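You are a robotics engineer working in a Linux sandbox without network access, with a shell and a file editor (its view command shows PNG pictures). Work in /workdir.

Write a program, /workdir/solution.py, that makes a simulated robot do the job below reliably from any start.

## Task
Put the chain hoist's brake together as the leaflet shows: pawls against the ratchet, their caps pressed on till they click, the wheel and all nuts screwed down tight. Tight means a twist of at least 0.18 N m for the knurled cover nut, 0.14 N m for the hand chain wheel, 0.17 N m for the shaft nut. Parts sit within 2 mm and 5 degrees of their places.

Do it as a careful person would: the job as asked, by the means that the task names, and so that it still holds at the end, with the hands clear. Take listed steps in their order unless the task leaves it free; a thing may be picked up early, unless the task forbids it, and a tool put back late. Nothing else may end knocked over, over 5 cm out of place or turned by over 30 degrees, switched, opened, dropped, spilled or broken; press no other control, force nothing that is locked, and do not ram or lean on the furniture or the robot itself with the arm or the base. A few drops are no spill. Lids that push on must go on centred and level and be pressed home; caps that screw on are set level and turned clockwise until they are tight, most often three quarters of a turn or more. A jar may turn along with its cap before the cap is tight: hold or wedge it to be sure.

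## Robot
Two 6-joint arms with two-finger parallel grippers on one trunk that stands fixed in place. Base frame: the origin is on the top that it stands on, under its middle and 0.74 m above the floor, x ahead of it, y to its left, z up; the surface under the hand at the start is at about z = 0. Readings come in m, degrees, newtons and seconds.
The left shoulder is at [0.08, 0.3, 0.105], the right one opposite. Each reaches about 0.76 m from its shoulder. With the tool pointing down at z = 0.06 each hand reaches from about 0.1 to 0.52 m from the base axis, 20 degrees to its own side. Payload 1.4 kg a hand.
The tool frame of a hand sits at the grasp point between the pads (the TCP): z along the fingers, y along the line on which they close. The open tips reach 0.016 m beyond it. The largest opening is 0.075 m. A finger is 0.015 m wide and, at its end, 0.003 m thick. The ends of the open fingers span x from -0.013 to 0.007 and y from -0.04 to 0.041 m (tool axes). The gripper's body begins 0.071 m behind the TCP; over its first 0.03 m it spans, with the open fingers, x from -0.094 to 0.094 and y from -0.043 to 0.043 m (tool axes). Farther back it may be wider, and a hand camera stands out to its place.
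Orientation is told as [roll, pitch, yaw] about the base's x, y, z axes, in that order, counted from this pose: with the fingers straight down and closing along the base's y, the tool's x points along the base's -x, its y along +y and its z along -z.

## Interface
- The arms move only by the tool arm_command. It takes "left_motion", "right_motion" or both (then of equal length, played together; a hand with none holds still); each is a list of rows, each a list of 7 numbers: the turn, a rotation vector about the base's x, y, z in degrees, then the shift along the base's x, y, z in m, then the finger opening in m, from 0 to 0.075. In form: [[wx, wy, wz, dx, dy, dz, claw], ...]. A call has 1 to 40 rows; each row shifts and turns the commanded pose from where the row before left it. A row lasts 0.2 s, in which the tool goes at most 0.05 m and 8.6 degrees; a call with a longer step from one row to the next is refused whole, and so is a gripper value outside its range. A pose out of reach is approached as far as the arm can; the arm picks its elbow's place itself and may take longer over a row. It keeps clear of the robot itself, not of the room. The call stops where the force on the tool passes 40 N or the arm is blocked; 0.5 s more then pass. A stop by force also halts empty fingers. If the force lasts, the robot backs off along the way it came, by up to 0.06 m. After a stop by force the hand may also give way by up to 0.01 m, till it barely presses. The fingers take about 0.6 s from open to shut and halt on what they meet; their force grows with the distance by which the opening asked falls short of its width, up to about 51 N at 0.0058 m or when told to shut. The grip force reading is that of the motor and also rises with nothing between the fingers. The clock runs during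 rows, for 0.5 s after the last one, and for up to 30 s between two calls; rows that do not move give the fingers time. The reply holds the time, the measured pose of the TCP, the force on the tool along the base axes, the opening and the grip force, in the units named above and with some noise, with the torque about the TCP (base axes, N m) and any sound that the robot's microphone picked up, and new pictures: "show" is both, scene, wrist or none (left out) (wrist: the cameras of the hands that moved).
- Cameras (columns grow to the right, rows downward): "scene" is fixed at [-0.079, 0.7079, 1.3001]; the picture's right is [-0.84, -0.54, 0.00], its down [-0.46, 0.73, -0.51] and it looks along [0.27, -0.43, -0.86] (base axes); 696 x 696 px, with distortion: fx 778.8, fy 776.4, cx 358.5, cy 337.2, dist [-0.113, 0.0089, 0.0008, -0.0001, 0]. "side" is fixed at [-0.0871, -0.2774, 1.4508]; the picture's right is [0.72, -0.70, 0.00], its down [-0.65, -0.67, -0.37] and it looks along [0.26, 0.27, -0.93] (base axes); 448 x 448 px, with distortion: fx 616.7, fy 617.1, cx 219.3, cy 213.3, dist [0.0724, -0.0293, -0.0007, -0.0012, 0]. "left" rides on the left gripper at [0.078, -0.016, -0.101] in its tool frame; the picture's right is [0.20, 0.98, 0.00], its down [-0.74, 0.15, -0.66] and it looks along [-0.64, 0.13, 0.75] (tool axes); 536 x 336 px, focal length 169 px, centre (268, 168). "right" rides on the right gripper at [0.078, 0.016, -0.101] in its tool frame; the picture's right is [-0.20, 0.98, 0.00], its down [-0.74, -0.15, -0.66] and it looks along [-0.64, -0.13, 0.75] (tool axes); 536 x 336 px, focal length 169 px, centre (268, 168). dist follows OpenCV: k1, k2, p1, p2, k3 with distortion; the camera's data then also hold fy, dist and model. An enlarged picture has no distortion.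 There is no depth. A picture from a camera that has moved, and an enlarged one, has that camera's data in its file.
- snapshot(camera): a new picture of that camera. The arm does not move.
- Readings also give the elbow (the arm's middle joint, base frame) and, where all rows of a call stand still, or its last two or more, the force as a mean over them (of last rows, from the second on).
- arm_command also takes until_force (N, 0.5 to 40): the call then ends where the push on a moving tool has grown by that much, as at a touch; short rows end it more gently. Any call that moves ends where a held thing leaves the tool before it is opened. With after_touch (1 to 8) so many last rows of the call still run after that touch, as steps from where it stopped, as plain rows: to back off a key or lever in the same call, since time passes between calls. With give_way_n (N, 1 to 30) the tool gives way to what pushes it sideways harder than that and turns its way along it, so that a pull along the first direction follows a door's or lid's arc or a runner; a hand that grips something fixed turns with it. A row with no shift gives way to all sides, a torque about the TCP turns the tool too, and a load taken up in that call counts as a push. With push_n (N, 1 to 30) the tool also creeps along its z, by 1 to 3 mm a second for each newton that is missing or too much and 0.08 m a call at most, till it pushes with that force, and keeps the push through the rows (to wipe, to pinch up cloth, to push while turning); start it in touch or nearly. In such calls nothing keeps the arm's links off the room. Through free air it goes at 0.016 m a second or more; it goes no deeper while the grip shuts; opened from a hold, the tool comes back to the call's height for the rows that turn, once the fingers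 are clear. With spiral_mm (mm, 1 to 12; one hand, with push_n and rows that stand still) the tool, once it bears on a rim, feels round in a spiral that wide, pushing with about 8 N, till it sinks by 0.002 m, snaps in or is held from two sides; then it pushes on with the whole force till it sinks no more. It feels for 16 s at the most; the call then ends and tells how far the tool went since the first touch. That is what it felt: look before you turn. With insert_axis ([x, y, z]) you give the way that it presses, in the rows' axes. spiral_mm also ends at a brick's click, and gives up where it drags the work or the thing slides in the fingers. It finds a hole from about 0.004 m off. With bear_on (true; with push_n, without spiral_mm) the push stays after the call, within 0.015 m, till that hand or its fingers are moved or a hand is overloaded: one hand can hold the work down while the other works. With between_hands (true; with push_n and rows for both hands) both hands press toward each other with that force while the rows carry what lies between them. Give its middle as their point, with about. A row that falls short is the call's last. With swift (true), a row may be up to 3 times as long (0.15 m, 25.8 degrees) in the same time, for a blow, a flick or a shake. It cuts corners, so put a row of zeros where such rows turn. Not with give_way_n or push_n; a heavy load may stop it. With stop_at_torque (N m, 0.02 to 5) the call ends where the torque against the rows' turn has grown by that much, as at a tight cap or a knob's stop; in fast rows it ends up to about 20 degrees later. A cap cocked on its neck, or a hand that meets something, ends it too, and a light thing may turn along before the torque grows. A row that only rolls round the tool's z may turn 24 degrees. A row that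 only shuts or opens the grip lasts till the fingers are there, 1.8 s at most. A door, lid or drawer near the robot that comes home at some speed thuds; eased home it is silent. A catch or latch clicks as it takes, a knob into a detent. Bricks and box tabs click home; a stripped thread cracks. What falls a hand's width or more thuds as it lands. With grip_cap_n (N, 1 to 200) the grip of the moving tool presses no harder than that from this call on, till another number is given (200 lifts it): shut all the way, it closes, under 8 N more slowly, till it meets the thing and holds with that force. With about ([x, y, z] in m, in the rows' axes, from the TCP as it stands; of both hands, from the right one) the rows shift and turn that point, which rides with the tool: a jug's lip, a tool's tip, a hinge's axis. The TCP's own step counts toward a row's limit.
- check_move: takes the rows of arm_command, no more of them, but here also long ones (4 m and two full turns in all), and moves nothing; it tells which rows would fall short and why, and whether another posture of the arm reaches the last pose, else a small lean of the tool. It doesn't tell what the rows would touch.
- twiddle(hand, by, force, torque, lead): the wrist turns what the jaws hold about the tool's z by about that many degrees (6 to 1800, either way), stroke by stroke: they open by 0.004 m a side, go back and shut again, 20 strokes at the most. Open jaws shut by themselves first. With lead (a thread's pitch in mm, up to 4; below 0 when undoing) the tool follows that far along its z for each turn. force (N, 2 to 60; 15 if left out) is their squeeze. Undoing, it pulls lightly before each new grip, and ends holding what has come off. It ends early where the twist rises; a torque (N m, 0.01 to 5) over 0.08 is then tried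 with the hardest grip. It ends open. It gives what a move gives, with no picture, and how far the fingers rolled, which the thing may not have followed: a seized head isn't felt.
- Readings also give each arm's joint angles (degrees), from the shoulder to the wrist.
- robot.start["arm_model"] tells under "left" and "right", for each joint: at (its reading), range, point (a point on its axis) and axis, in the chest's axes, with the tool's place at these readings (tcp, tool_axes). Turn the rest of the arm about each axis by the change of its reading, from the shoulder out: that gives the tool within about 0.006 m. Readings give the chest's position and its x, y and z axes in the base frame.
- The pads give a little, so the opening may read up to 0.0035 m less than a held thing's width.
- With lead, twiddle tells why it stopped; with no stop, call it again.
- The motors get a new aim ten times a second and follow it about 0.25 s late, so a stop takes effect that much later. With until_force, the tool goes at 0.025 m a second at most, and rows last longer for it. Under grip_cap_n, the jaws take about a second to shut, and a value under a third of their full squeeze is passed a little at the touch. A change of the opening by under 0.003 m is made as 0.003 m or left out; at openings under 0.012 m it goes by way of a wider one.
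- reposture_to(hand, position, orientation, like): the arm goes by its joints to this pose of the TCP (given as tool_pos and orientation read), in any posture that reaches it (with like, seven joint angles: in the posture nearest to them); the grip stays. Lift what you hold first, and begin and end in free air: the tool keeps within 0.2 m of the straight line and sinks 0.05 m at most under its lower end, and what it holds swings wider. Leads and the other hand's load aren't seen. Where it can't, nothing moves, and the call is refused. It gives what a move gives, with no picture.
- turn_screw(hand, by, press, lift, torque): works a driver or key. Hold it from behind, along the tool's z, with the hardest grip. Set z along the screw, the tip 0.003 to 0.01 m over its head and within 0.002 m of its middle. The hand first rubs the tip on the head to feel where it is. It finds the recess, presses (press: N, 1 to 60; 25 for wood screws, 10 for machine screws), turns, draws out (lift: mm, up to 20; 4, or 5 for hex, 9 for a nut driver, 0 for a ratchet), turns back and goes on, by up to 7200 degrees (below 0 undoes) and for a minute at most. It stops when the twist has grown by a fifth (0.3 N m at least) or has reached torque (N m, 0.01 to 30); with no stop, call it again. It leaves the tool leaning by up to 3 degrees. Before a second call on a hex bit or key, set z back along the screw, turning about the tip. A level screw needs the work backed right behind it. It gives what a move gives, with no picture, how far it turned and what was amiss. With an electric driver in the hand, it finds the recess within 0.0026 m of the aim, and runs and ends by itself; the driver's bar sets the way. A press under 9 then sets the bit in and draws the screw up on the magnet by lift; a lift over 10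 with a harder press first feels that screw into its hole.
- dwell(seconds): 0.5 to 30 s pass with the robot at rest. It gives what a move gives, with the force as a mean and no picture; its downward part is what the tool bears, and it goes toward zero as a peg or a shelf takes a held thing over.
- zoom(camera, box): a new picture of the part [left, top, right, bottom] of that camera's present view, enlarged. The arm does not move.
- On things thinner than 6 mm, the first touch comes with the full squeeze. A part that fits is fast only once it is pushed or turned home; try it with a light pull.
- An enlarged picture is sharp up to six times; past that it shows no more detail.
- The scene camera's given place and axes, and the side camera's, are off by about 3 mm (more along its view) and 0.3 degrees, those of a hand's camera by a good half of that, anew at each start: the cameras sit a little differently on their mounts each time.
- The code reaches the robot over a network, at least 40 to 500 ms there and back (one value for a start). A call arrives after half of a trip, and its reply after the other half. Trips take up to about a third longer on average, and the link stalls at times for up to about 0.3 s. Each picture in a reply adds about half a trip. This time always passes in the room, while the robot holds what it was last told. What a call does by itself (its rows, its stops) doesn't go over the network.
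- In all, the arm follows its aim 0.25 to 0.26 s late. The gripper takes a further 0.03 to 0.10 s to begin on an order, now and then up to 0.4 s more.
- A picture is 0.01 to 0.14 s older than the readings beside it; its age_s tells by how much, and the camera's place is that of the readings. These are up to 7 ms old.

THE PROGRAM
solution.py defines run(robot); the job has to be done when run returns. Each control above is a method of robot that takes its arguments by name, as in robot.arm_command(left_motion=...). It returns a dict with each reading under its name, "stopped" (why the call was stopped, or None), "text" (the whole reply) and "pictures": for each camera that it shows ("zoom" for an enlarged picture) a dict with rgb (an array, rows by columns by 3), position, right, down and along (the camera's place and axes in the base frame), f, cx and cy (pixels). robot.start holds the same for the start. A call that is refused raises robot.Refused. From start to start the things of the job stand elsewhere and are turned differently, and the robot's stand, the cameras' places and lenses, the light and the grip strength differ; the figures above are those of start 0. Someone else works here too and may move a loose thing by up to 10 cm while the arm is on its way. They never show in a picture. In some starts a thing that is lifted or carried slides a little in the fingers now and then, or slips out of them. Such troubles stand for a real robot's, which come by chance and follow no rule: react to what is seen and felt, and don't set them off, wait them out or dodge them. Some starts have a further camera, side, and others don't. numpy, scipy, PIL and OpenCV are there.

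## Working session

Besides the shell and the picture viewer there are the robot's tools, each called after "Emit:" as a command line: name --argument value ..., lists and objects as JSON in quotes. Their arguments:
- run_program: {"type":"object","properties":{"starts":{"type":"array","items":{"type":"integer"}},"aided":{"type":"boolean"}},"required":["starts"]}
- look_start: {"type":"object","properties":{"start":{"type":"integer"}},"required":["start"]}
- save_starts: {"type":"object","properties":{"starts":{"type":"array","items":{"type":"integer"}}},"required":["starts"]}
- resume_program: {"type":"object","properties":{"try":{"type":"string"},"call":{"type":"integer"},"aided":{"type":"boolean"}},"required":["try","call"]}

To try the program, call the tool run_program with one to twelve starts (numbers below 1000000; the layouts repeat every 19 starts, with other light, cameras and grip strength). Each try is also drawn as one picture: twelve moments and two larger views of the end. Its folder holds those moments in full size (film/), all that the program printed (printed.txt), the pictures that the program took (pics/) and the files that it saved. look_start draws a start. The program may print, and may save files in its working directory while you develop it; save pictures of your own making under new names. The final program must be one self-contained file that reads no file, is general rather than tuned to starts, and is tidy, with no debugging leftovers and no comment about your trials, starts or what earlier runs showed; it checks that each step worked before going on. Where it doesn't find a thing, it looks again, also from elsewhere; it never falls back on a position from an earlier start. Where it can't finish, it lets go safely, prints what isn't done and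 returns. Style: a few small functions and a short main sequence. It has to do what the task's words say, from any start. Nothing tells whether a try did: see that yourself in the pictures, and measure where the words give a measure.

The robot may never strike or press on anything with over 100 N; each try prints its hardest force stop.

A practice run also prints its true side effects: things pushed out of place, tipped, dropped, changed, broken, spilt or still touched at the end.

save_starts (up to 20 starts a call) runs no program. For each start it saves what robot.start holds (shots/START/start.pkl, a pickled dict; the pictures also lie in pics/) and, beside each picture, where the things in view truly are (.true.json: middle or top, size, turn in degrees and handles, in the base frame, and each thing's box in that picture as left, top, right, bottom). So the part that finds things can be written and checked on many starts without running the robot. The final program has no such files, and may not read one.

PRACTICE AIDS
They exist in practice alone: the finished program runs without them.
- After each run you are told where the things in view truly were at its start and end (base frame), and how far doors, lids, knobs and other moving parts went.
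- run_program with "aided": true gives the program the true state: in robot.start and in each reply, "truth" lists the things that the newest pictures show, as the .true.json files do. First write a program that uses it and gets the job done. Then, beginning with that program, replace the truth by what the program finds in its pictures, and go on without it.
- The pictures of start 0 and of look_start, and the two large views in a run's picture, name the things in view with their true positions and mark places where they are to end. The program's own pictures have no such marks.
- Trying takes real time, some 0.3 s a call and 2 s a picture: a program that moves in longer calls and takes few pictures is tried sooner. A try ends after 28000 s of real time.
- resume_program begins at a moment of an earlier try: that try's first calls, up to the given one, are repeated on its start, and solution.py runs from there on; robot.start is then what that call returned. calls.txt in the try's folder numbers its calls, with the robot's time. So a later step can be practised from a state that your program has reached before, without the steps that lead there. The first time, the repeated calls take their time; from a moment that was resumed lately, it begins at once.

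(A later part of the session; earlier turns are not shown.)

Emit:
run_program --starts '[660,661,662,663,664,665,666,667,668,669,670,671]'

```text
start 660: the program ran to its end; ended at 1743 s after 1094 calls; force stops 0; side effects: none; picture: runs/074_start660/film.png
truly, at the start (base frame, m): brake hub middle [0.325, 0.239, 0.03], turned -109.0 degrees; friction disc middle [0.411, 0.212, 0.023], turned -109.0 degrees; friction disc middle [0.383, 0.131, 0.023], turned -109.0 degrees; bronze bush middle [0.299, 0.164, 0.024], turned -109.0 degrees; ratchet ring middle [0.353, 0.047, 0.024], turned -109.0 degrees; check washer middle [0.274, 0.093, 0.023], turned -109.0 degrees; pawl middle [0.138, -0.2, 0.004], turned -115.0 degrees; pawl middle [0.238, -0.393, 0.004], turned -84.0 degrees; wheel guard middle [0.57, -0.414, 0.009], turned 26.0 degrees; pawl cap middle [0.129, -0.459, 0.006], turned 89.0 degrees; knurled cover nut middle [0.182, -0.386, 0.007], turned 152.0 degrees; pawl cap middle [0.149, -0.54, 0.006], turned 99.0 degrees; knurled cover nut middle [0.425, -0.56, 0.007], turned -48.0 degrees; hand chain wheel middle [0.397, -0.343, 0.02], turned -106.0 degrees; shaft nut middle [0.237, -0.167, 0.006], turned 16.0 degrees; brake parts rest middle [0.339, 0.144, 0.011], turned -109.0 degrees
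truly, at the end (base frame, m): brake hub middle [0.36, -0.15, 0.094], turned -138.0 degrees; friction disc middle [0.36, -0.15, 0.102], turned 164.0 degrees; friction disc middle [0.361, -0.149, 0.093], turned -147.0 degrees; bronze bush middle [0.361, -0.15, 0.097], turned -140.0 degrees; ratchet ring middle [0.361, -0.15, 0.097], turned -150.0 degrees; check washer middle [0.36, -0.149, 0.146], turned -138.0 degrees; pawl middle [0.322, -0.157, 0.097], turned -88.0 degrees; pawl middle [0.399, -0.143, 0.097], turned 90.0 degrees; wheel guard middle [0.359, -0.149, 0.156], turned 90.0 degrees; pawl cap middle [0.313, -0.15, 0.107], turned -127.0 degrees; knurled cover nut middle [0.36, -0.22, 0.171], turned -45.0 degrees; pawl cap middle [0.407, -0.15, 0.107], turned -154.0 degrees; knurled cover nut middle [0.36, -0.08, 0.171], turned 67.0 degrees; hand chain wheel middle [0.36, -0.15, 0.123], turned -10.0 degrees; shaft nut middle [0.36, -0.15, 0.153], turned 14.0 degrees; packing block middle [0.24, 0.915, 0.018], turned -90.0 degrees

start 661: the program ran to its end; ended at 1754 s after 1096 calls; force stops 0; side effects: none; picture: runs/074_start661/film.png
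truly, at the start (base frame, m): brake hub middle [0.37, 0.443, 0.03], turned -90.0 degrees; friction disc middle [0.46, 0.447, 0.023], turned -90.0 degrees; friction disc middle [0.461, 0.361, 0.023], turned -90.0 degrees; bronze bush middle [0.371, 0.363, 0.024], turned -90.0 degrees; ratchet ring middle [0.462, 0.272, 0.024], turned -90.0 degrees; check washer middle [0.372, 0.288, 0.023], turned -90.0 degrees; pawl middle [0.196, -0.021, 0.004], turned -85.0 degrees; pawl middle [0.198, -0.106, 0.004], turned -114.0 degrees; wheel guard middle [0.392, -0.348, 0.009], turned -108.0 degrees; pawl cap middle [0.194, -0.216, 0.006], turned -161.0 degrees; knurled cover nut middle [0.234, -0.261, 0.007], turned 177.0 degrees; pawl cap middle [0.228, -0.166, 0.006], turned -66.0 degrees; knurled cover nut middle [0.276, -0.336, 0.007], turned 109.0 degrees; hand chain wheel middle [0.416, -0.148, 0.02], turned 177.0 degrees; shaft nut middle [0.149, 0.097, 0.006], turned -28.0 degrees; brake parts rest middle [0.416, 0.358, 0.011], turned -90.0 degrees
truly, at the end (base frame, m): brake hub middle [0.36, 0.05, 0.094], turned -159.0 degrees; friction disc middle [0.361, 0.049, 0.093], turned 175.0 degrees; friction disc middle [0.361, 0.049, 0.102], turned -176.0 degrees; bronze bush middle [0.361, 0.05, 0.097], turned -177.0 degrees; ratchet ring middle [0.361, 0.05, 0.097], turned -101.0 degrees; check washer middle [0.36, 0.05, 0.146], turned -80.0 degrees; pawl middle [0.322, 0.043, 0.097], turned -88.0 degrees; pawl middle [0.399, 0.057, 0.097], turned 92.0 degrees; wheel guard middle [0.36, 0.051, 0.156], turned -90.0 degrees; pawl cap middle [0.313, 0.05, 0.107], turned -123.0 degrees; knurled cover nut middle [0.36, 0.12, 0.171], turned -75.0 degrees; pawl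 cap middle [0.407, 0.05, 0.107], turned -21.0 degrees; knurled cover nut middle [0.36, -0.02, 0.171], turned -164.0 degrees; hand chain wheel middle [0.36, 0.05, 0.123], turned -140.0 degrees; shaft nut middle [0.36, 0.05, 0.153], turned 133.0 degrees; chalk flask middle [0.1, -0.98, 0.051], turned -90.0 degrees
Mishap: the hand chain wheel came out of the hand.
Mishap: the knurled cover nut does not catch on its thread.

start 662: the program ran to its end; ended at 2041 s after 1132 calls; force stops 0; side effects: none; picture: runs/074_start662/film.png
truly, at the start (base frame, m): brake hub middle [0.257, 0.378, 0.03], turned -75.0 degrees; friction disc middle [0.343, 0.405, 0.023], turned -75.0 degrees; friction disc middle [0.365, 0.322, 0.023], turned -75.0 degrees; bronze bush middle [0.278, 0.301, 0.024], turned -75.0 degrees; ratchet ring middle [0.389, 0.236, 0.024], turned -75.0 degrees; check washer middle [0.297, 0.229, 0.023], turned -75.0 degrees; pawl middle [0.307, -0.156, 0.004], turned -63.0 degrees; pawl middle [0.357, -0.092, 0.004], turned -88.0 degrees; wheel guard middle [0.276, -0.428, 0.009], turned -164.0 degrees; pawl cap middle [0.261, -0.28, 0.006], turned 32.0 degrees; knurled cover nut middle [0.472, -0.24, 0.007], turned -142.0 degrees; pawl cap middle [0.252, -0.197, 0.006], turned -116.0 degrees; knurled cover nut middle [0.307, -0.256, 0.007], turned 152.0 degrees; hand chain wheel middle [0.449, -0.111, 0.02], turned -6.0 degrees; shaft nut middle [0.175, -0.009, 0.006], turned -78.0 degrees; brake parts rest middle [0.322, 0.308, 0.011], turned -75.0 degrees
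truly, at the end (base frame, m): brake hub middle [0.36, 0.05, 0.094], turned -98.0 degrees; friction disc middle [0.36, 0.05, 0.102], turned -178.0 degrees; friction disc middle [0.361, 0.05, 0.093], turned -96.0 degrees; bronze bush middle [0.36, 0.051, 0.097], turned -82.0 degrees; ratchet ring middle [0.36, 0.05, 0.097], turned -102.0 degrees; check washer middle [0.36, 0.05, 0.146], turned -62.0 degrees; pawl middle [0.399, 0.057, 0.097], turned 90.0 degrees; pawl middle [0.322, 0.043, 0.097], turned -89.0 degrees; wheel guard middle [0.361, 0.051, 0.156], turned -90.0 degrees; pawl cap middle [0.313, 0.05, 0.107], turned 109.0 degrees; knurled cover nut middle [0.36, -0.02, 0.171], turned -169.0 degrees; pawl cap middle [0.407, 0.05, 0.107], turned -68.0 degrees; knurled cover nut middle [0.36, 0.12, 0.171], turned -108.0 degrees; hand chain wheel middle [0.36, 0.05, 0.123], turned 59.0 degrees; shaft nut middle [0.36, 0.05, 0.153], turned 13.0 degrees; chalk flask middle [0.1, -0.98, 0.051], turned -90.0 degrees
Mishap: the right arm was stopped on its way: stopped in row 5 (right hand): the held thing left the tool; the commanded pose is now the measured one.

start 663: the program ran to its end; ended at 2081 s after 1259 calls; force stops 0; side effects: none; picture: runs/074_start663/film.png
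truly, at the start (base frame, m): brake hub middle [0.25, 0.417, 0.03], turned -68.0 degrees; friction disc middle [0.332, 0.454, 0.023], turned -68.0 degrees; friction disc middle [0.364, 0.374, 0.023], turned -68.0 degrees; bronze bush middle [0.28, 0.343, 0.024], turned -68.0 degrees; ratchet ring middle [0.398, 0.292, 0.024], turned -68.0 degrees; check washer middle [0.308, 0.273, 0.023], turned -68.0 degrees; pawl middle [0.217, -0.004, 0.004], turned -73.0 degrees; pawl middle [0.277, -0.11, 0.004], turned -67.0 degrees; wheel guard middle [0.5, -0.321, 0.009], turned -87.0 degrees; pawl cap middle [0.113, -0.195, 0.006], turned 115.0 degrees; knurled cover nut middle [0.182, -0.125, 0.007], turned -106.0 degrees; pawl cap middle [0.236, -0.337, 0.006], turned 86.0 degrees; knurled cover nut middle [0.424, -0.337, 0.007], turned 165.0 degrees; hand chain wheel middle [0.411, -0.132, 0.02], turned -82.0 degrees; shaft nut middle [0.156, 0.046, 0.006], turned -143.0 degrees; brake parts rest middle [0.323, 0.355, 0.011], turned -68.0 degrees
truly, at the end (base frame, m): brake hub middle [0.36, 0.05, 0.094], turned -112.0 degrees; friction disc middle [0.36, 0.05, 0.102], turned -175.0 degrees; friction disc middle [0.36, 0.05, 0.093], turned -95.0 degrees; bronze bush middle [0.36, 0.05, 0.097], turned -82.0 degrees; ratchet ring middle [0.36, 0.049, 0.097], turned -100.0 degrees; check washer middle [0.361, 0.05, 0.146], turned 164.0 degrees; pawl middle [0.321, 0.043, 0.097], turned -90.0 degrees; pawl middle [0.399, 0.057, 0.097], turned 91.0 degrees; wheel guard middle [0.361, 0.05, 0.156], turned 90.0 degrees; pawl cap middle [0.313, 0.05, 0.107], turned -145.0 degrees; knurled cover nut middle [0.36, 0.12, 0.171], turned -19.0 degrees; pawl cap middle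 [0.407, 0.05, 0.107], turned -157.0 degrees; knurled cover nut middle [0.36, -0.02, 0.171], turned -106.0 degrees; hand chain wheel middle [0.36, 0.05, 0.123], turned 18.0 degrees; shaft nut middle [0.36, 0.05, 0.153], turned 13.0 degrees; chalk flask middle [0.1, -0.98, 0.051], turned -90.0 degrees
Mishap: the pawl cap is not between the fingers.
Mishap: the pawl cap is not between the fingers.
Mishap: the hand chain wheel is not between the fingers.
Mishap: the left arm was stopped on its way: stopped in row 5 (left hand): the held thing left the tool; the commanded pose is now the measured one.

start 664: the program ran to its end; ended at 2080 s after 1205 calls; force stops 0; side effects: none; picture: runs/074_start664/film.png
truly, at the start (base frame, m): brake hub middle [0.522, 0.569, 0.03], turned -162.0 degrees; friction disc middle [0.553, 0.485, 0.023], turned -162.0 degrees; friction disc middle [0.471, 0.458, 0.023], turned -162.0 degrees; bronze bush middle [0.446, 0.544, 0.024], turned -162.0 degrees; ratchet ring middle [0.387, 0.43, 0.024], turned -162.0 degrees; check washer middle [0.375, 0.521, 0.023], turned -162.0 degrees; pawl middle [0.2, 0.244, 0.004], turned -126.0 degrees; pawl middle [0.114, 0.187, 0.004], turned -113.0 degrees; wheel guard middle [0.18, -0.148, 0.009], turned -132.0 degrees; pawl cap middle [0.07, 0.074, 0.006], turned 98.0 degrees; knurled cover nut middle [0.207, -0.008, 0.007], turned 129.0 degrees; pawl cap middle [0.002, -0.08, 0.006], turned -55.0 degrees; knurled cover nut middle [0.116, -0.017, 0.007], turned -155.0 degrees; hand chain wheel middle [0.384, 0.008, 0.02], turned -65.0 degrees; shaft nut middle [0.277, 0.368, 0.006], turned -90.0 degrees; brake parts rest middle [0.455, 0.5, 0.011], turned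 -162.0 degrees
truly, at the end (base frame, m): brake hub middle [0.361, 0.205, 0.094], turned 154.0 degrees; friction disc middle [0.362, 0.205, 0.102], turned 155.0 degrees; friction disc middle [0.361, 0.205, 0.093], turned 145.0 degrees; bronze bush middle [0.361, 0.205, 0.097], turned 145.0 degrees; ratchet ring middle [0.361, 0.205, 0.097], turned 175.0 degrees; check washer middle [0.361, 0.204, 0.146], turned 143.0 degrees; pawl middle [0.393, 0.183, 0.097], turned 45.0 degrees; pawl middle [0.328, 0.227, 0.097], turned -134.0 degrees; wheel guard middle [0.361, 0.205, 0.156], turned 45.0 degrees; pawl cap middle [0.394, 0.172, 0.107], turned -149.0 degrees; knurled cover nut middle [0.41, 0.255, 0.171], turned -117.0 degrees; pawl cap middle [0.327, 0.238, 0.107], turned -118.0 degrees; knurled cover nut middle [0.311, 0.156, 0.171], turned 149.0 degrees; hand chain wheel middle [0.361, 0.205, 0.123], turned -9.0 degrees; shaft nut middle [0.361, 0.205, 0.153], turned -82.0 degrees; tool holder leaflet middle [-0.255, -0.579, 0.133], turned -135.0 degrees
Mishap: the pawl cap does not click.
Mishap: the left arm was stopped on its way: stopped in row 7 (left hand): the held thing left the tool; the commanded pose is now the measured one.

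start 665: the program ran to its end; ended at 1873 s after 1026 calls; force stops 0; side effects: none; picture: runs/074_start665/film.png
truly, at the start (base frame, m): brake hub middle [0.356, 0.449, 0.03], turned -123.0 degrees; friction disc middle [0.433, 0.403, 0.023], turned -123.0 degrees; friction disc middle [0.387, 0.331, 0.023], turned -123.0 degrees; bronze bush middle [0.313, 0.382, 0.024], turned -123.0 degrees; ratchet ring middle [0.338, 0.256, 0.024], turned -123.0 degrees; check washer middle [0.272, 0.32, 0.023], turned -123.0 degrees; pawl middle [0.218, -0.125, 0.004], turned -79.0 degrees; pawl middle [0.311, -0.098, 0.004], turned -75.0 degrees; wheel guard middle [0.45, -0.26, 0.009], turned 173.0 degrees; pawl cap middle [0.317, -0.181, 0.006], turned -78.0 degrees; knurled cover nut middle [0.382, -0.164, 0.007], turned -86.0 degrees; pawl cap middle [0.127, -0.219, 0.006], turned 119.0 degrees; knurled cover nut middle [0.279, -0.396, 0.007], turned 31.0 degrees; hand chain wheel middle [0.499, -0.104, 0.02], turned -2.0 degrees; shaft nut middle [0.1, -0.002, 0.006], turned -113.0 degrees; brake parts rest middle [0.348, 0.354, 0.011], turned -123.0 degrees
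truly, at the end (base frame, m): brake hub middle [0.36, 0.05, 0.094], turned 170.0 degrees; friction disc middle [0.36, 0.049, 0.093], turned 176.0 degrees; friction disc middle [0.361, 0.05, 0.102], turned -178.0 degrees; bronze bush middle [0.361, 0.05, 0.097], turned -179.0 degrees; ratchet ring middle [0.361, 0.05, 0.097], turned 180.0 degrees; check washer middle [0.36, 0.049, 0.146], turned 161.0 degrees; pawl middle [0.322, 0.043, 0.097], turned -87.0 degrees; pawl middle [0.399, 0.057, 0.097], turned 91.0 degrees; wheel guard middle [0.36, 0.051, 0.156], turned -90.0 degrees; pawl cap middle [0.407, 0.05, 0.107], turned -45.0 degrees; knurled cover nut middle [0.36, 0.12, 0.171], turned -14.0 degrees; pawl cap middle [0.313, 0.05, 0.107], turned -151.0 degrees; knurled cover nut middle [0.36, -0.02, 0.171], turned 163.0 degrees; hand chain wheel middle [0.36, 0.05, 0.123], turned 60.0 degrees; shaft nut middle [0.36, 0.05, 0.153], turned 73.0 degrees; chalk flask middle [0.1, -0.98, 0.051], turned -90.0 degrees

start 666: the program ran to its end; ended at 2032 s after 1338 calls; force stops 0; side effects: none; picture: runs/074_start666/film.png
truly, at the start (base frame, m): brake hub middle [0.187, 0.467, 0.03], turned -81.0 degrees; friction disc middle [0.276, 0.485, 0.023], turned -81.0 degrees; friction disc middle [0.29, 0.4, 0.023], turned -81.0 degrees; bronze bush middle [0.201, 0.389, 0.024], turned -81.0 degrees; ratchet ring middle [0.305, 0.313, 0.024], turned -81.0 degrees; check washer middle [0.213, 0.315, 0.023], turned -81.0 degrees; pawl middle [0.215, 0.072, 0.004], turned -118.0 degrees; pawl middle [0.21, -0.046, 0.004], turned -68.0 degrees; wheel guard middle [0.57, -0.104, 0.009], turned -80.0 degrees; pawl cap middle [0.165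, -0.077, 0.006], turned 2.0 degrees; knurled cover nut middle [0.276, -0.206, 0.007], turned 167.0 degrees; pawl cap middle [0.195, -0.188, 0.006], turned 109.0 degrees; knurled cover nut middle [0.366, -0.233, 0.007], turned -144.0 degrees; hand chain wheel middle [0.347, -0.082, 0.02], turned -99.0 degrees; shaft nut middle [0.23, 0.197, 0.006], turned -146.0 degrees; brake parts rest middle [0.246, 0.391, 0.011], turned -81.0 degrees
truly, at the end (base frame, m): brake hub middle [0.36, 0.15, 0.094], turned -131.0 degrees; friction disc middle [0.361, 0.15, 0.093], turned -126.0 degrees; friction disc middle [0.361, 0.15, 0.102], turned -160.0 degrees; bronze bush middle [0.361, 0.151, 0.097], turned 168.0 degrees; ratchet ring middle [0.361, 0.151, 0.097], turned -60.0 degrees; check washer middle [0.361, 0.15, 0.146], turned -70.0 degrees; pawl middle [0.322, 0.143, 0.097], turned -89.0 degrees; pawl middle [0.399, 0.157, 0.097], turned 91.0 degrees; wheel guard middle [0.36, 0.151, 0.156], turned -90.0 degrees; pawl cap middle [0.407, 0.15, 0.107], turned 45.0 degrees; knurled cover nut middle [0.36, 0.22, 0.171], turned -106.0 degrees; pawl cap middle [0.313, 0.15, 0.107], turned 147.0 degrees; knurled cover nut middle [0.36, 0.08, 0.171], turned -159.0 degrees; hand chain wheel middle [0.36, 0.15, 0.123], turned 0.0 degrees; shaft nut middle [0.36, 0.15, 0.153], turned 13.0 degrees; chalk flask middle [0.1, -0.88, 0.051], turned -90.0 degrees
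Mishap: the friction disc is not well in the hand.
Mishap: the right arm was stopped on its way: stopped in row 5 (right hand): the held thing left the tool; the commanded pose is now the measured one.

start 667: the program ran to its end; ended at 1665 s after 1015 calls; force stops 0; side effects: none; picture: runs/074_start667/film.png
truly, at the start (base frame, m): brake hub middle [0.204, 0.489, 0.03], turned -83.0 degrees; friction disc middle [0.293, 0.503, 0.023], turned -83.0 degrees; friction disc middle [0.304, 0.418, 0.023], turned -83.0 degrees; bronze bush middle [0.215, 0.41, 0.024], turned -83.0 degrees; ratchet ring middle [0.316, 0.33, 0.024], turned -83.0 degrees; check washer middle [0.224, 0.335, 0.023], turned -83.0 degrees; pawl middle [0.204, 0.047, 0.004], turned -124.0 degrees; pawl middle [0.23, -0.057, 0.004], turned -60.0 degrees; wheel guard middle [0.582, -0.061, 0.009], turned 106.0 degrees; pawl cap middle [0.21, -0.185, 0.006], turned -3.0 degrees; knurled cover nut middle [0.303, -0.204, 0.007], turned -97.0 degrees; pawl cap middle [0.196, -0.123, 0.006], turned 153.0 degrees; knurled cover nut middle [0.459, -0.119, 0.007], turned 0.0 degrees; hand chain wheel middle [0.356, -0.064, 0.02], turned -5.0 degrees; shaft nut middle [0.168, -0.015, 0.006], turned -19.0 degrees; brake parts rest middle [0.26, 0.41, 0.011], turned -83.0 degrees
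truly, at the end (base frame, m): brake hub middle [0.36, 0.15, 0.094], turned -160.0 degrees; friction disc middle [0.36, 0.151, 0.093], turned -157.0 degrees; friction disc middle [0.36, 0.15, 0.102], turned -158.0 degrees; bronze bush middle [0.36, 0.151, 0.097], turned 173.0 degrees; ratchet ring middle [0.36, 0.152, 0.097], turned -140.0 degrees; check washer middle [0.36, 0.15, 0.146], turned 169.0 degrees; pawl middle [0.322, 0.143, 0.097], turned -89.0 degrees; pawl middle [0.399, 0.157, 0.097], turned 91.0 degrees; wheel guard middle [0.36, 0.15, 0.156], turned 90.0 degrees; pawl cap middle [0.313, 0.15, 0.107], turned 37.0 degrees; knurled cover nut middle [0.36, 0.22, 0.171], turned 4.0 degrees; pawl cap middle [0.407, 0.15, 0.107], turned -159.0 degrees; knurled cover nut middle [0.36, 0.08, 0.171], turned 63.0 degrees; hand chain wheel middle [0.36, 0.15, 0.123], turned 60.0 degrees; shaft nut middle [0.36, 0.15, 0.153], turned 84.0 degrees; chalk flask middle [0.1, -0.88, 0.051], turned -90.0 degrees
Mishap: the knurled cover nut is not where it was.

start 668: the program ran to its end; ended at 2175 s after 1068 calls; force stops 0; side effects: none; picture: runs/074_start668/film.png
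truly, at the start (base frame, m): brake hub middle [0.268, 0.466, 0.03], turned -101.0 degrees; friction disc middle [0.357, 0.453, 0.023], turned -101.0 degrees; friction disc middle [0.342, 0.368, 0.023], turned -101.0 degrees; bronze bush middle [0.254, 0.388, 0.024], turned -101.0 degrees; ratchet ring middle [0.325, 0.281, 0.024], turned -101.0 degrees; check washer middle [0.24, 0.314, 0.023], turned -101.0 degrees; pawl middle [0.147, -0.037, 0.004], turned -86.0 degrees; pawl middle [0.082, -0.034, 0.004], turned -80.0 degrees; wheel guard middle [0.196, -0.353, 0.009], turned 74.0 degrees; pawl cap middle [0.029, -0.094, 0.006], turned 60.0 degrees; knurled cover nut middle [0.194, -0.219, 0.007], turned -106.0 degrees; pawl cap middle [-0.007, -0.181, 0.006], turned -177.0 degrees; knurled cover nut middle [0.367, -0.226, 0.007], turned 18.0 degrees; hand chain wheel middle [0.368, -0.072, 0.02], turned 166.0 degrees; shaft nut middle [0.152, 0.034, 0.006], turned 126.0 degrees; brake parts rest middle [0.297, 0.374, 0.011], turned -101.0 degrees
truly, at the end (base frame, m): brake hub middle [0.31, 0.1, 0.094], turned -178.0 degrees; friction disc middle [0.311, 0.1, 0.093], turned -171.0 degrees; friction disc middle [0.311, 0.1, 0.102], turned -178.0 degrees; bronze bush middle [0.311, 0.1, 0.097], turned 159.0 degrees; ratchet ring middle [0.311, 0.101, 0.097], turned -179.0 degrees; check washer middle [0.31, 0.1, 0.146], turned 163.0 degrees; pawl middle [0.348, 0.107, 0.097], turned 90.0 degrees; pawl middle [0.271, 0.093, 0.097], turned -90.0 degrees; wheel guard middle [0.31, 0.101, 0.156], turned -90.0 degrees; pawl cap middle [0.357, 0.1, 0.107], turned 77.0 degrees; knurled cover nut middle [0.31, 0.17, 0.171], turned -16.0 degrees; pawl cap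 middle [0.263, 0.1, 0.107], turned -144.0 degrees; knurled cover nut middle [0.31, 0.03, 0.171], turned 76.0 degrees; hand chain wheel middle [0.31, 0.1, 0.123], turned -80.0 degrees; shaft nut middle [0.31, 0.1, 0.153], turned -107.0 degrees; chalk flask middle [0.05, -0.93, 0.051], turned -90.0 degrees

start 669: the program ran to its end; ended at 1724 s after 961 calls; force stops 0; side effects: none; picture: runs/074_start669/film.png
truly, at the start (base frame, m): brake hub middle [0.168, 0.175, 0.03], turned -65.0 degrees; friction disc middle [0.248, 0.217, 0.023], turned -65.0 degrees; friction disc middle [0.285, 0.139, 0.023], turned -65.0 degrees; bronze bush middle [0.202, 0.103, 0.024], turned -65.0 degrees; ratchet ring middle [0.323, 0.059, 0.024], turned -65.0 degrees; check washer middle [0.235, 0.035, 0.023], turned -65.0 degrees; pawl middle [0.252, -0.279, 0.004], turned -109.0 degrees; pawl middle [0.227, -0.337, 0.004], turned -84.0 degrees; wheel guard middle [0.421, -0.551, 0.009], turned 92.0 degrees; pawl cap middle [0.25, -0.399, 0.006], turned -159.0 degrees; knurled cover nut middle [0.344, -0.429, 0.007], turned 25.0 degrees; pawl cap middle [0.224, -0.501, 0.006], turned -177.0 degrees; knurled cover nut middle [0.208, -0.446, 0.007], turned -33.0 degrees; hand chain wheel middle [0.437, -0.338, 0.02], turned -91.0 degrees; shaft nut middle [0.153, -0.224, 0.006], turned -151.0 degrees; brake parts rest middle [0.245, 0.118, 0.011], turned -65.0 degrees
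truly, at the end (base frame, m): brake hub middle [0.36, -0.15, 0.094], turned -109.0 degrees; friction disc middle [0.36, -0.149, 0.102], turned -116.0 degrees; friction disc middle [0.361, -0.149, 0.093], turned -116.0 degrees; bronze bush middle [0.36, -0.15, 0.097], turned -107.0 degrees; ratchet ring middle [0.361, -0.15, 0.097], turned -120.0 degrees; check washer middle [0.36, -0.149, 0.146], turned -121.0 degrees; pawl middle [0.322, -0.157, 0.097], turned -89.0 degrees; pawl middle [0.398, -0.143, 0.097], turned 92.0 degrees; wheel guard middle [0.36, -0.149, 0.156], turned -90.0 degrees; pawl cap middle [0.313, -0.15, 0.107], turned -64.0 degrees; knurled cover nut middle [0.36, -0.08, 0.171], turned 147.0 degrees; pawl cap middle [0.407, -0.15, 0.107], turned -101.0 degrees; knurled cover nut middle [0.36, -0.22, 0.171], turned 133.0 degrees; hand chain wheel middle [0.36, -0.15, 0.123], turned -10.0 degrees; shaft nut middle [0.36, -0.15, 0.153], turned -37.0 degrees; packing block middle [0.24, 0.915, 0.018], turned -90.0 degrees
Mishap: the right arm is kept from its way.

start 670: the program ran to its end; ended at 1836 s after 1096 calls; force stops 0; side effects: none; picture: runs/074_start670/film.png
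truly, at the start (base frame, m): brake hub middle [0.338, 0.421, 0.03], turned -94.0 degrees; friction disc middle [0.428, 0.418, 0.023], turned -94.0 degrees; friction disc middle [0.422, 0.332, 0.023], turned -94.0 degrees; bronze bush middle [0.332, 0.341, 0.024], turned -94.0 degrees; ratchet ring middle [0.416, 0.243, 0.024], turned -94.0 degrees; check washer middle [0.327, 0.266, 0.023], turned -94.0 degrees; pawl middle [0.2, -0.046, 0.004], turned -63.0 degrees; pawl middle [0.367, -0.109, 0.004], turned -116.0 degrees; wheel guard middle [0.594, -0.266, 0.009], turned -3.0 degrees; pawl cap middle [0.155, -0.237, 0.006], turned -164.0 degrees; knurled cover nut middle [0.307, -0.248, 0.007], turned 11.0 degrees; pawl cap middle [0.227, -0.192, 0.006], turned 2.0 degrees; knurled cover nut middle [0.202, -0.362, 0.007], turned 164.0 degrees; hand chain wheel middle [0.492, -0.053, 0.02], turned -126.0 degrees; shaft nut middle [0.179, -0.108, 0.006], turned -47.0 degrees; brake parts rest middle [0.377, 0.333, 0.011], turned -94.0 degrees
truly, at the end (base frame, m): brake hub middle [0.36, 0.05, 0.094], turned -160.0 degrees; friction disc middle [0.36, 0.049, 0.093], turned 173.0 degrees; friction disc middle [0.36, 0.05, 0.102], turned -176.0 degrees; bronze bush middle [0.36, 0.05, 0.097], turned -179.0 degrees; ratchet ring middle [0.361, 0.05, 0.097], turned -100.0 degrees; check washer middle [0.36, 0.05, 0.146], turned -71.0 degrees; pawl middle [0.399, 0.057, 0.097], turned 91.0 degrees; pawl middle [0.321, 0.043, 0.097], turned -89.0 degrees; wheel guard middle [0.36, 0.051, 0.156], turned 90.0 degrees; pawl cap middle [0.313, 0.05, 0.107], turned -94.0 degrees; knurled cover nut middle [0.36, 0.12, 0.171], turned 102.0 degrees; pawl cap middle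 [0.407, 0.05, 0.107], turned 53.0 degrees; knurled cover nut middle [0.36, -0.02, 0.171], turned -95.0 degrees; hand chain wheel middle [0.36, 0.05, 0.123], turned -30.0 degrees; shaft nut middle [0.36, 0.05, 0.153], turned 73.0 degrees; chalk flask middle [0.1, -0.98, 0.051], turned -90.0 degrees
Mishap: there is no free path for the right arm.
Mishap: the hand chain wheel is not between the fingers.

start 671: the program ran to its end; ended at 1796 s after 1087 calls; force stops 0; side effects: none; picture: runs/074_start671/film.png
truly, at the start (base frame, m): brake hub middle [0.237, 0.446, 0.03], turned -87.0 degrees; friction disc middle [0.327, 0.454, 0.023], turned -87.0 degrees; friction disc middle [0.332, 0.368, 0.023], turned -87.0 degrees; bronze bush middle [0.242, 0.366, 0.024], turned -87.0 degrees; ratchet ring middle [0.337, 0.279, 0.024], turned -87.0 degrees; check washer middle [0.246, 0.291, 0.023], turned -87.0 degrees; pawl middle [0.324, -0.12, 0.004], turned -56.0 degrees; pawl middle [0.241, -0.21, 0.004], turned -101.0 degrees; wheel guard middle [0.506, -0.336, 0.009], turned -27.0 degrees; pawl cap middle [0.247, -0.159, 0.006], turned 84.0 degrees; knurled cover nut middle [0.385, -0.257, 0.007], turned -103.0 degrees; pawl cap middle [0.325, -0.402, 0.006], turned -160.0 degrees; knurled cover nut middle [0.295, -0.273, 0.007], turned -15.0 degrees; hand chain wheel middle [0.47, -0.155, 0.02], turned 96.0 degrees; shaft nut middle [0.258, 0.005, 0.006], turned -1.0 degrees; brake parts rest middle [0.287, 0.363, 0.011], turned -87.0 degrees
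truly, at the end (base frame, m): brake hub middle [0.36, 0.05, 0.094], turned 170.0 degrees; friction disc middle [0.36, 0.049, 0.093], turned 174.0 degrees; friction disc middle [0.36, 0.049, 0.102], turned -175.0 degrees; bronze bush middle [0.36, 0.049, 0.097], turned 169.0 degrees; ratchet ring middle [0.36, 0.048, 0.097], turned -101.0 degrees; check washer middle [0.361, 0.05, 0.146], turned -60.0 degrees; pawl middle [0.399, 0.057, 0.097], turned 91.0 degrees; pawl middle [0.322, 0.043, 0.097], turned -88.0 degrees; wheel guard middle [0.361, 0.051, 0.156], turned 90.0 degrees; knurled cover nut middle [0.36, -0.02, 0.171], turned -18.0 degrees; pawl cap middle [0.313, 0.05, 0.107], turned -87.0 degrees; knurled cover nut middle [0.36, 0.12, 0.171], turned 72.0 degrees; hand chain wheel middle [0.36, 0.05, 0.123], turned 180.0 degrees; shaft nut middle [0.36, 0.05, 0.153], turned 74.0 degrees; chalk flask middle [0.1, -0.98, 0.051], turned -90.0 degrees; brake parts rest middle [0.287, 0.363, 0.011], turned -87.0 degrees
```

```bash
cd /workdir && cmp solution.py /tmp/solution_074.py && echo same && python -c "import ast;ast.parse(open('solution.py').read());print('parses')" && wc -l solution.py && grep -nE "open\(|np\.load|pickle|truth|imwrite" solution.py | head; ls runs | tail -14
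```

```text
same
parses
2071 solution.py
073_start2
073_start7
074_start660
074_start661
074_start662
074_start663
074_start664
074_start665
074_start666
074_start667
074_start668
074_start669
074_start670
074_start671
```

View /workdir/runs/074_start671/film.png

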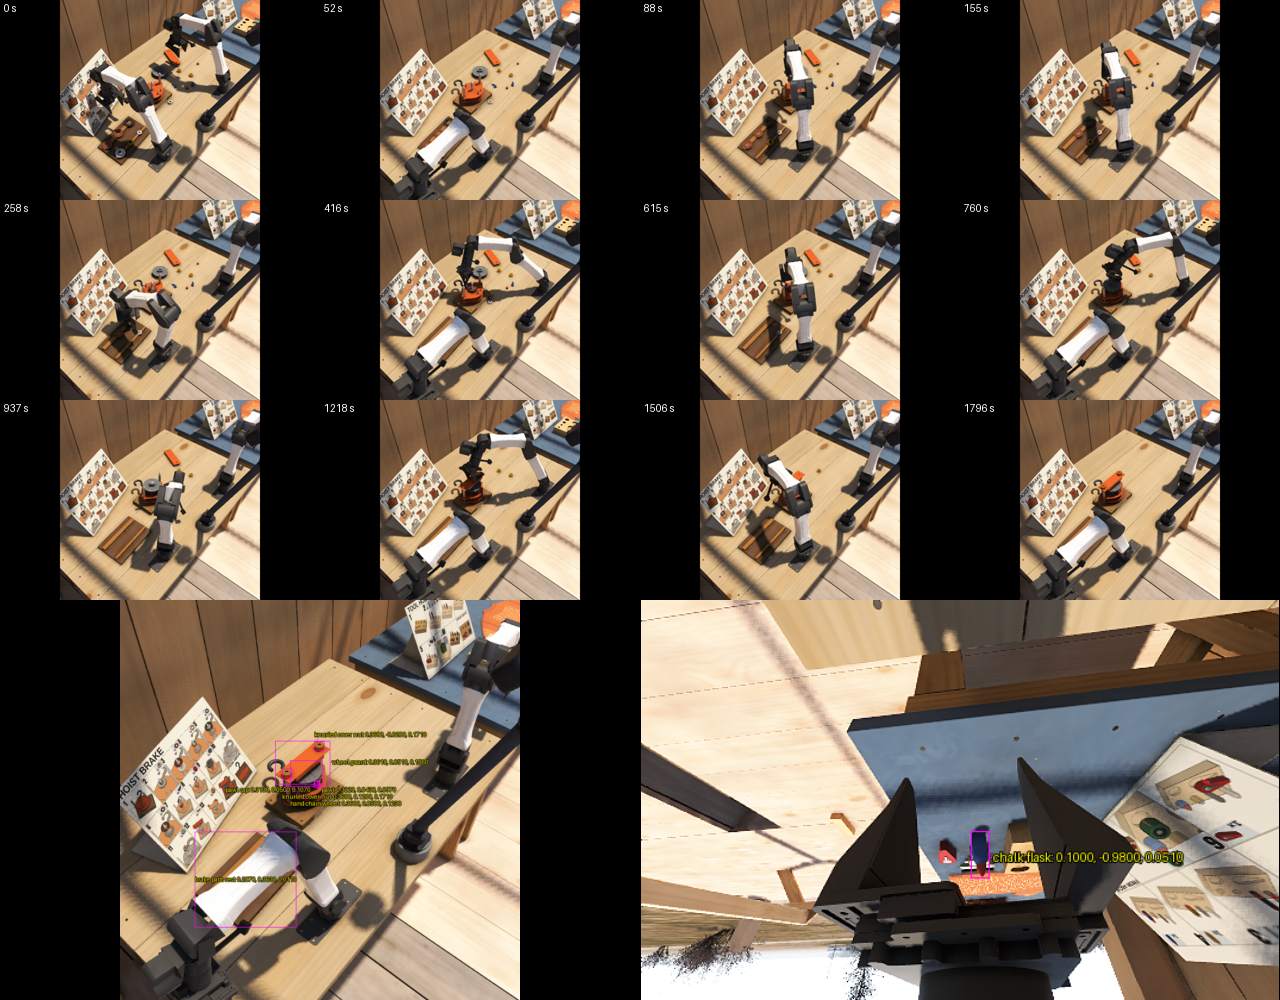

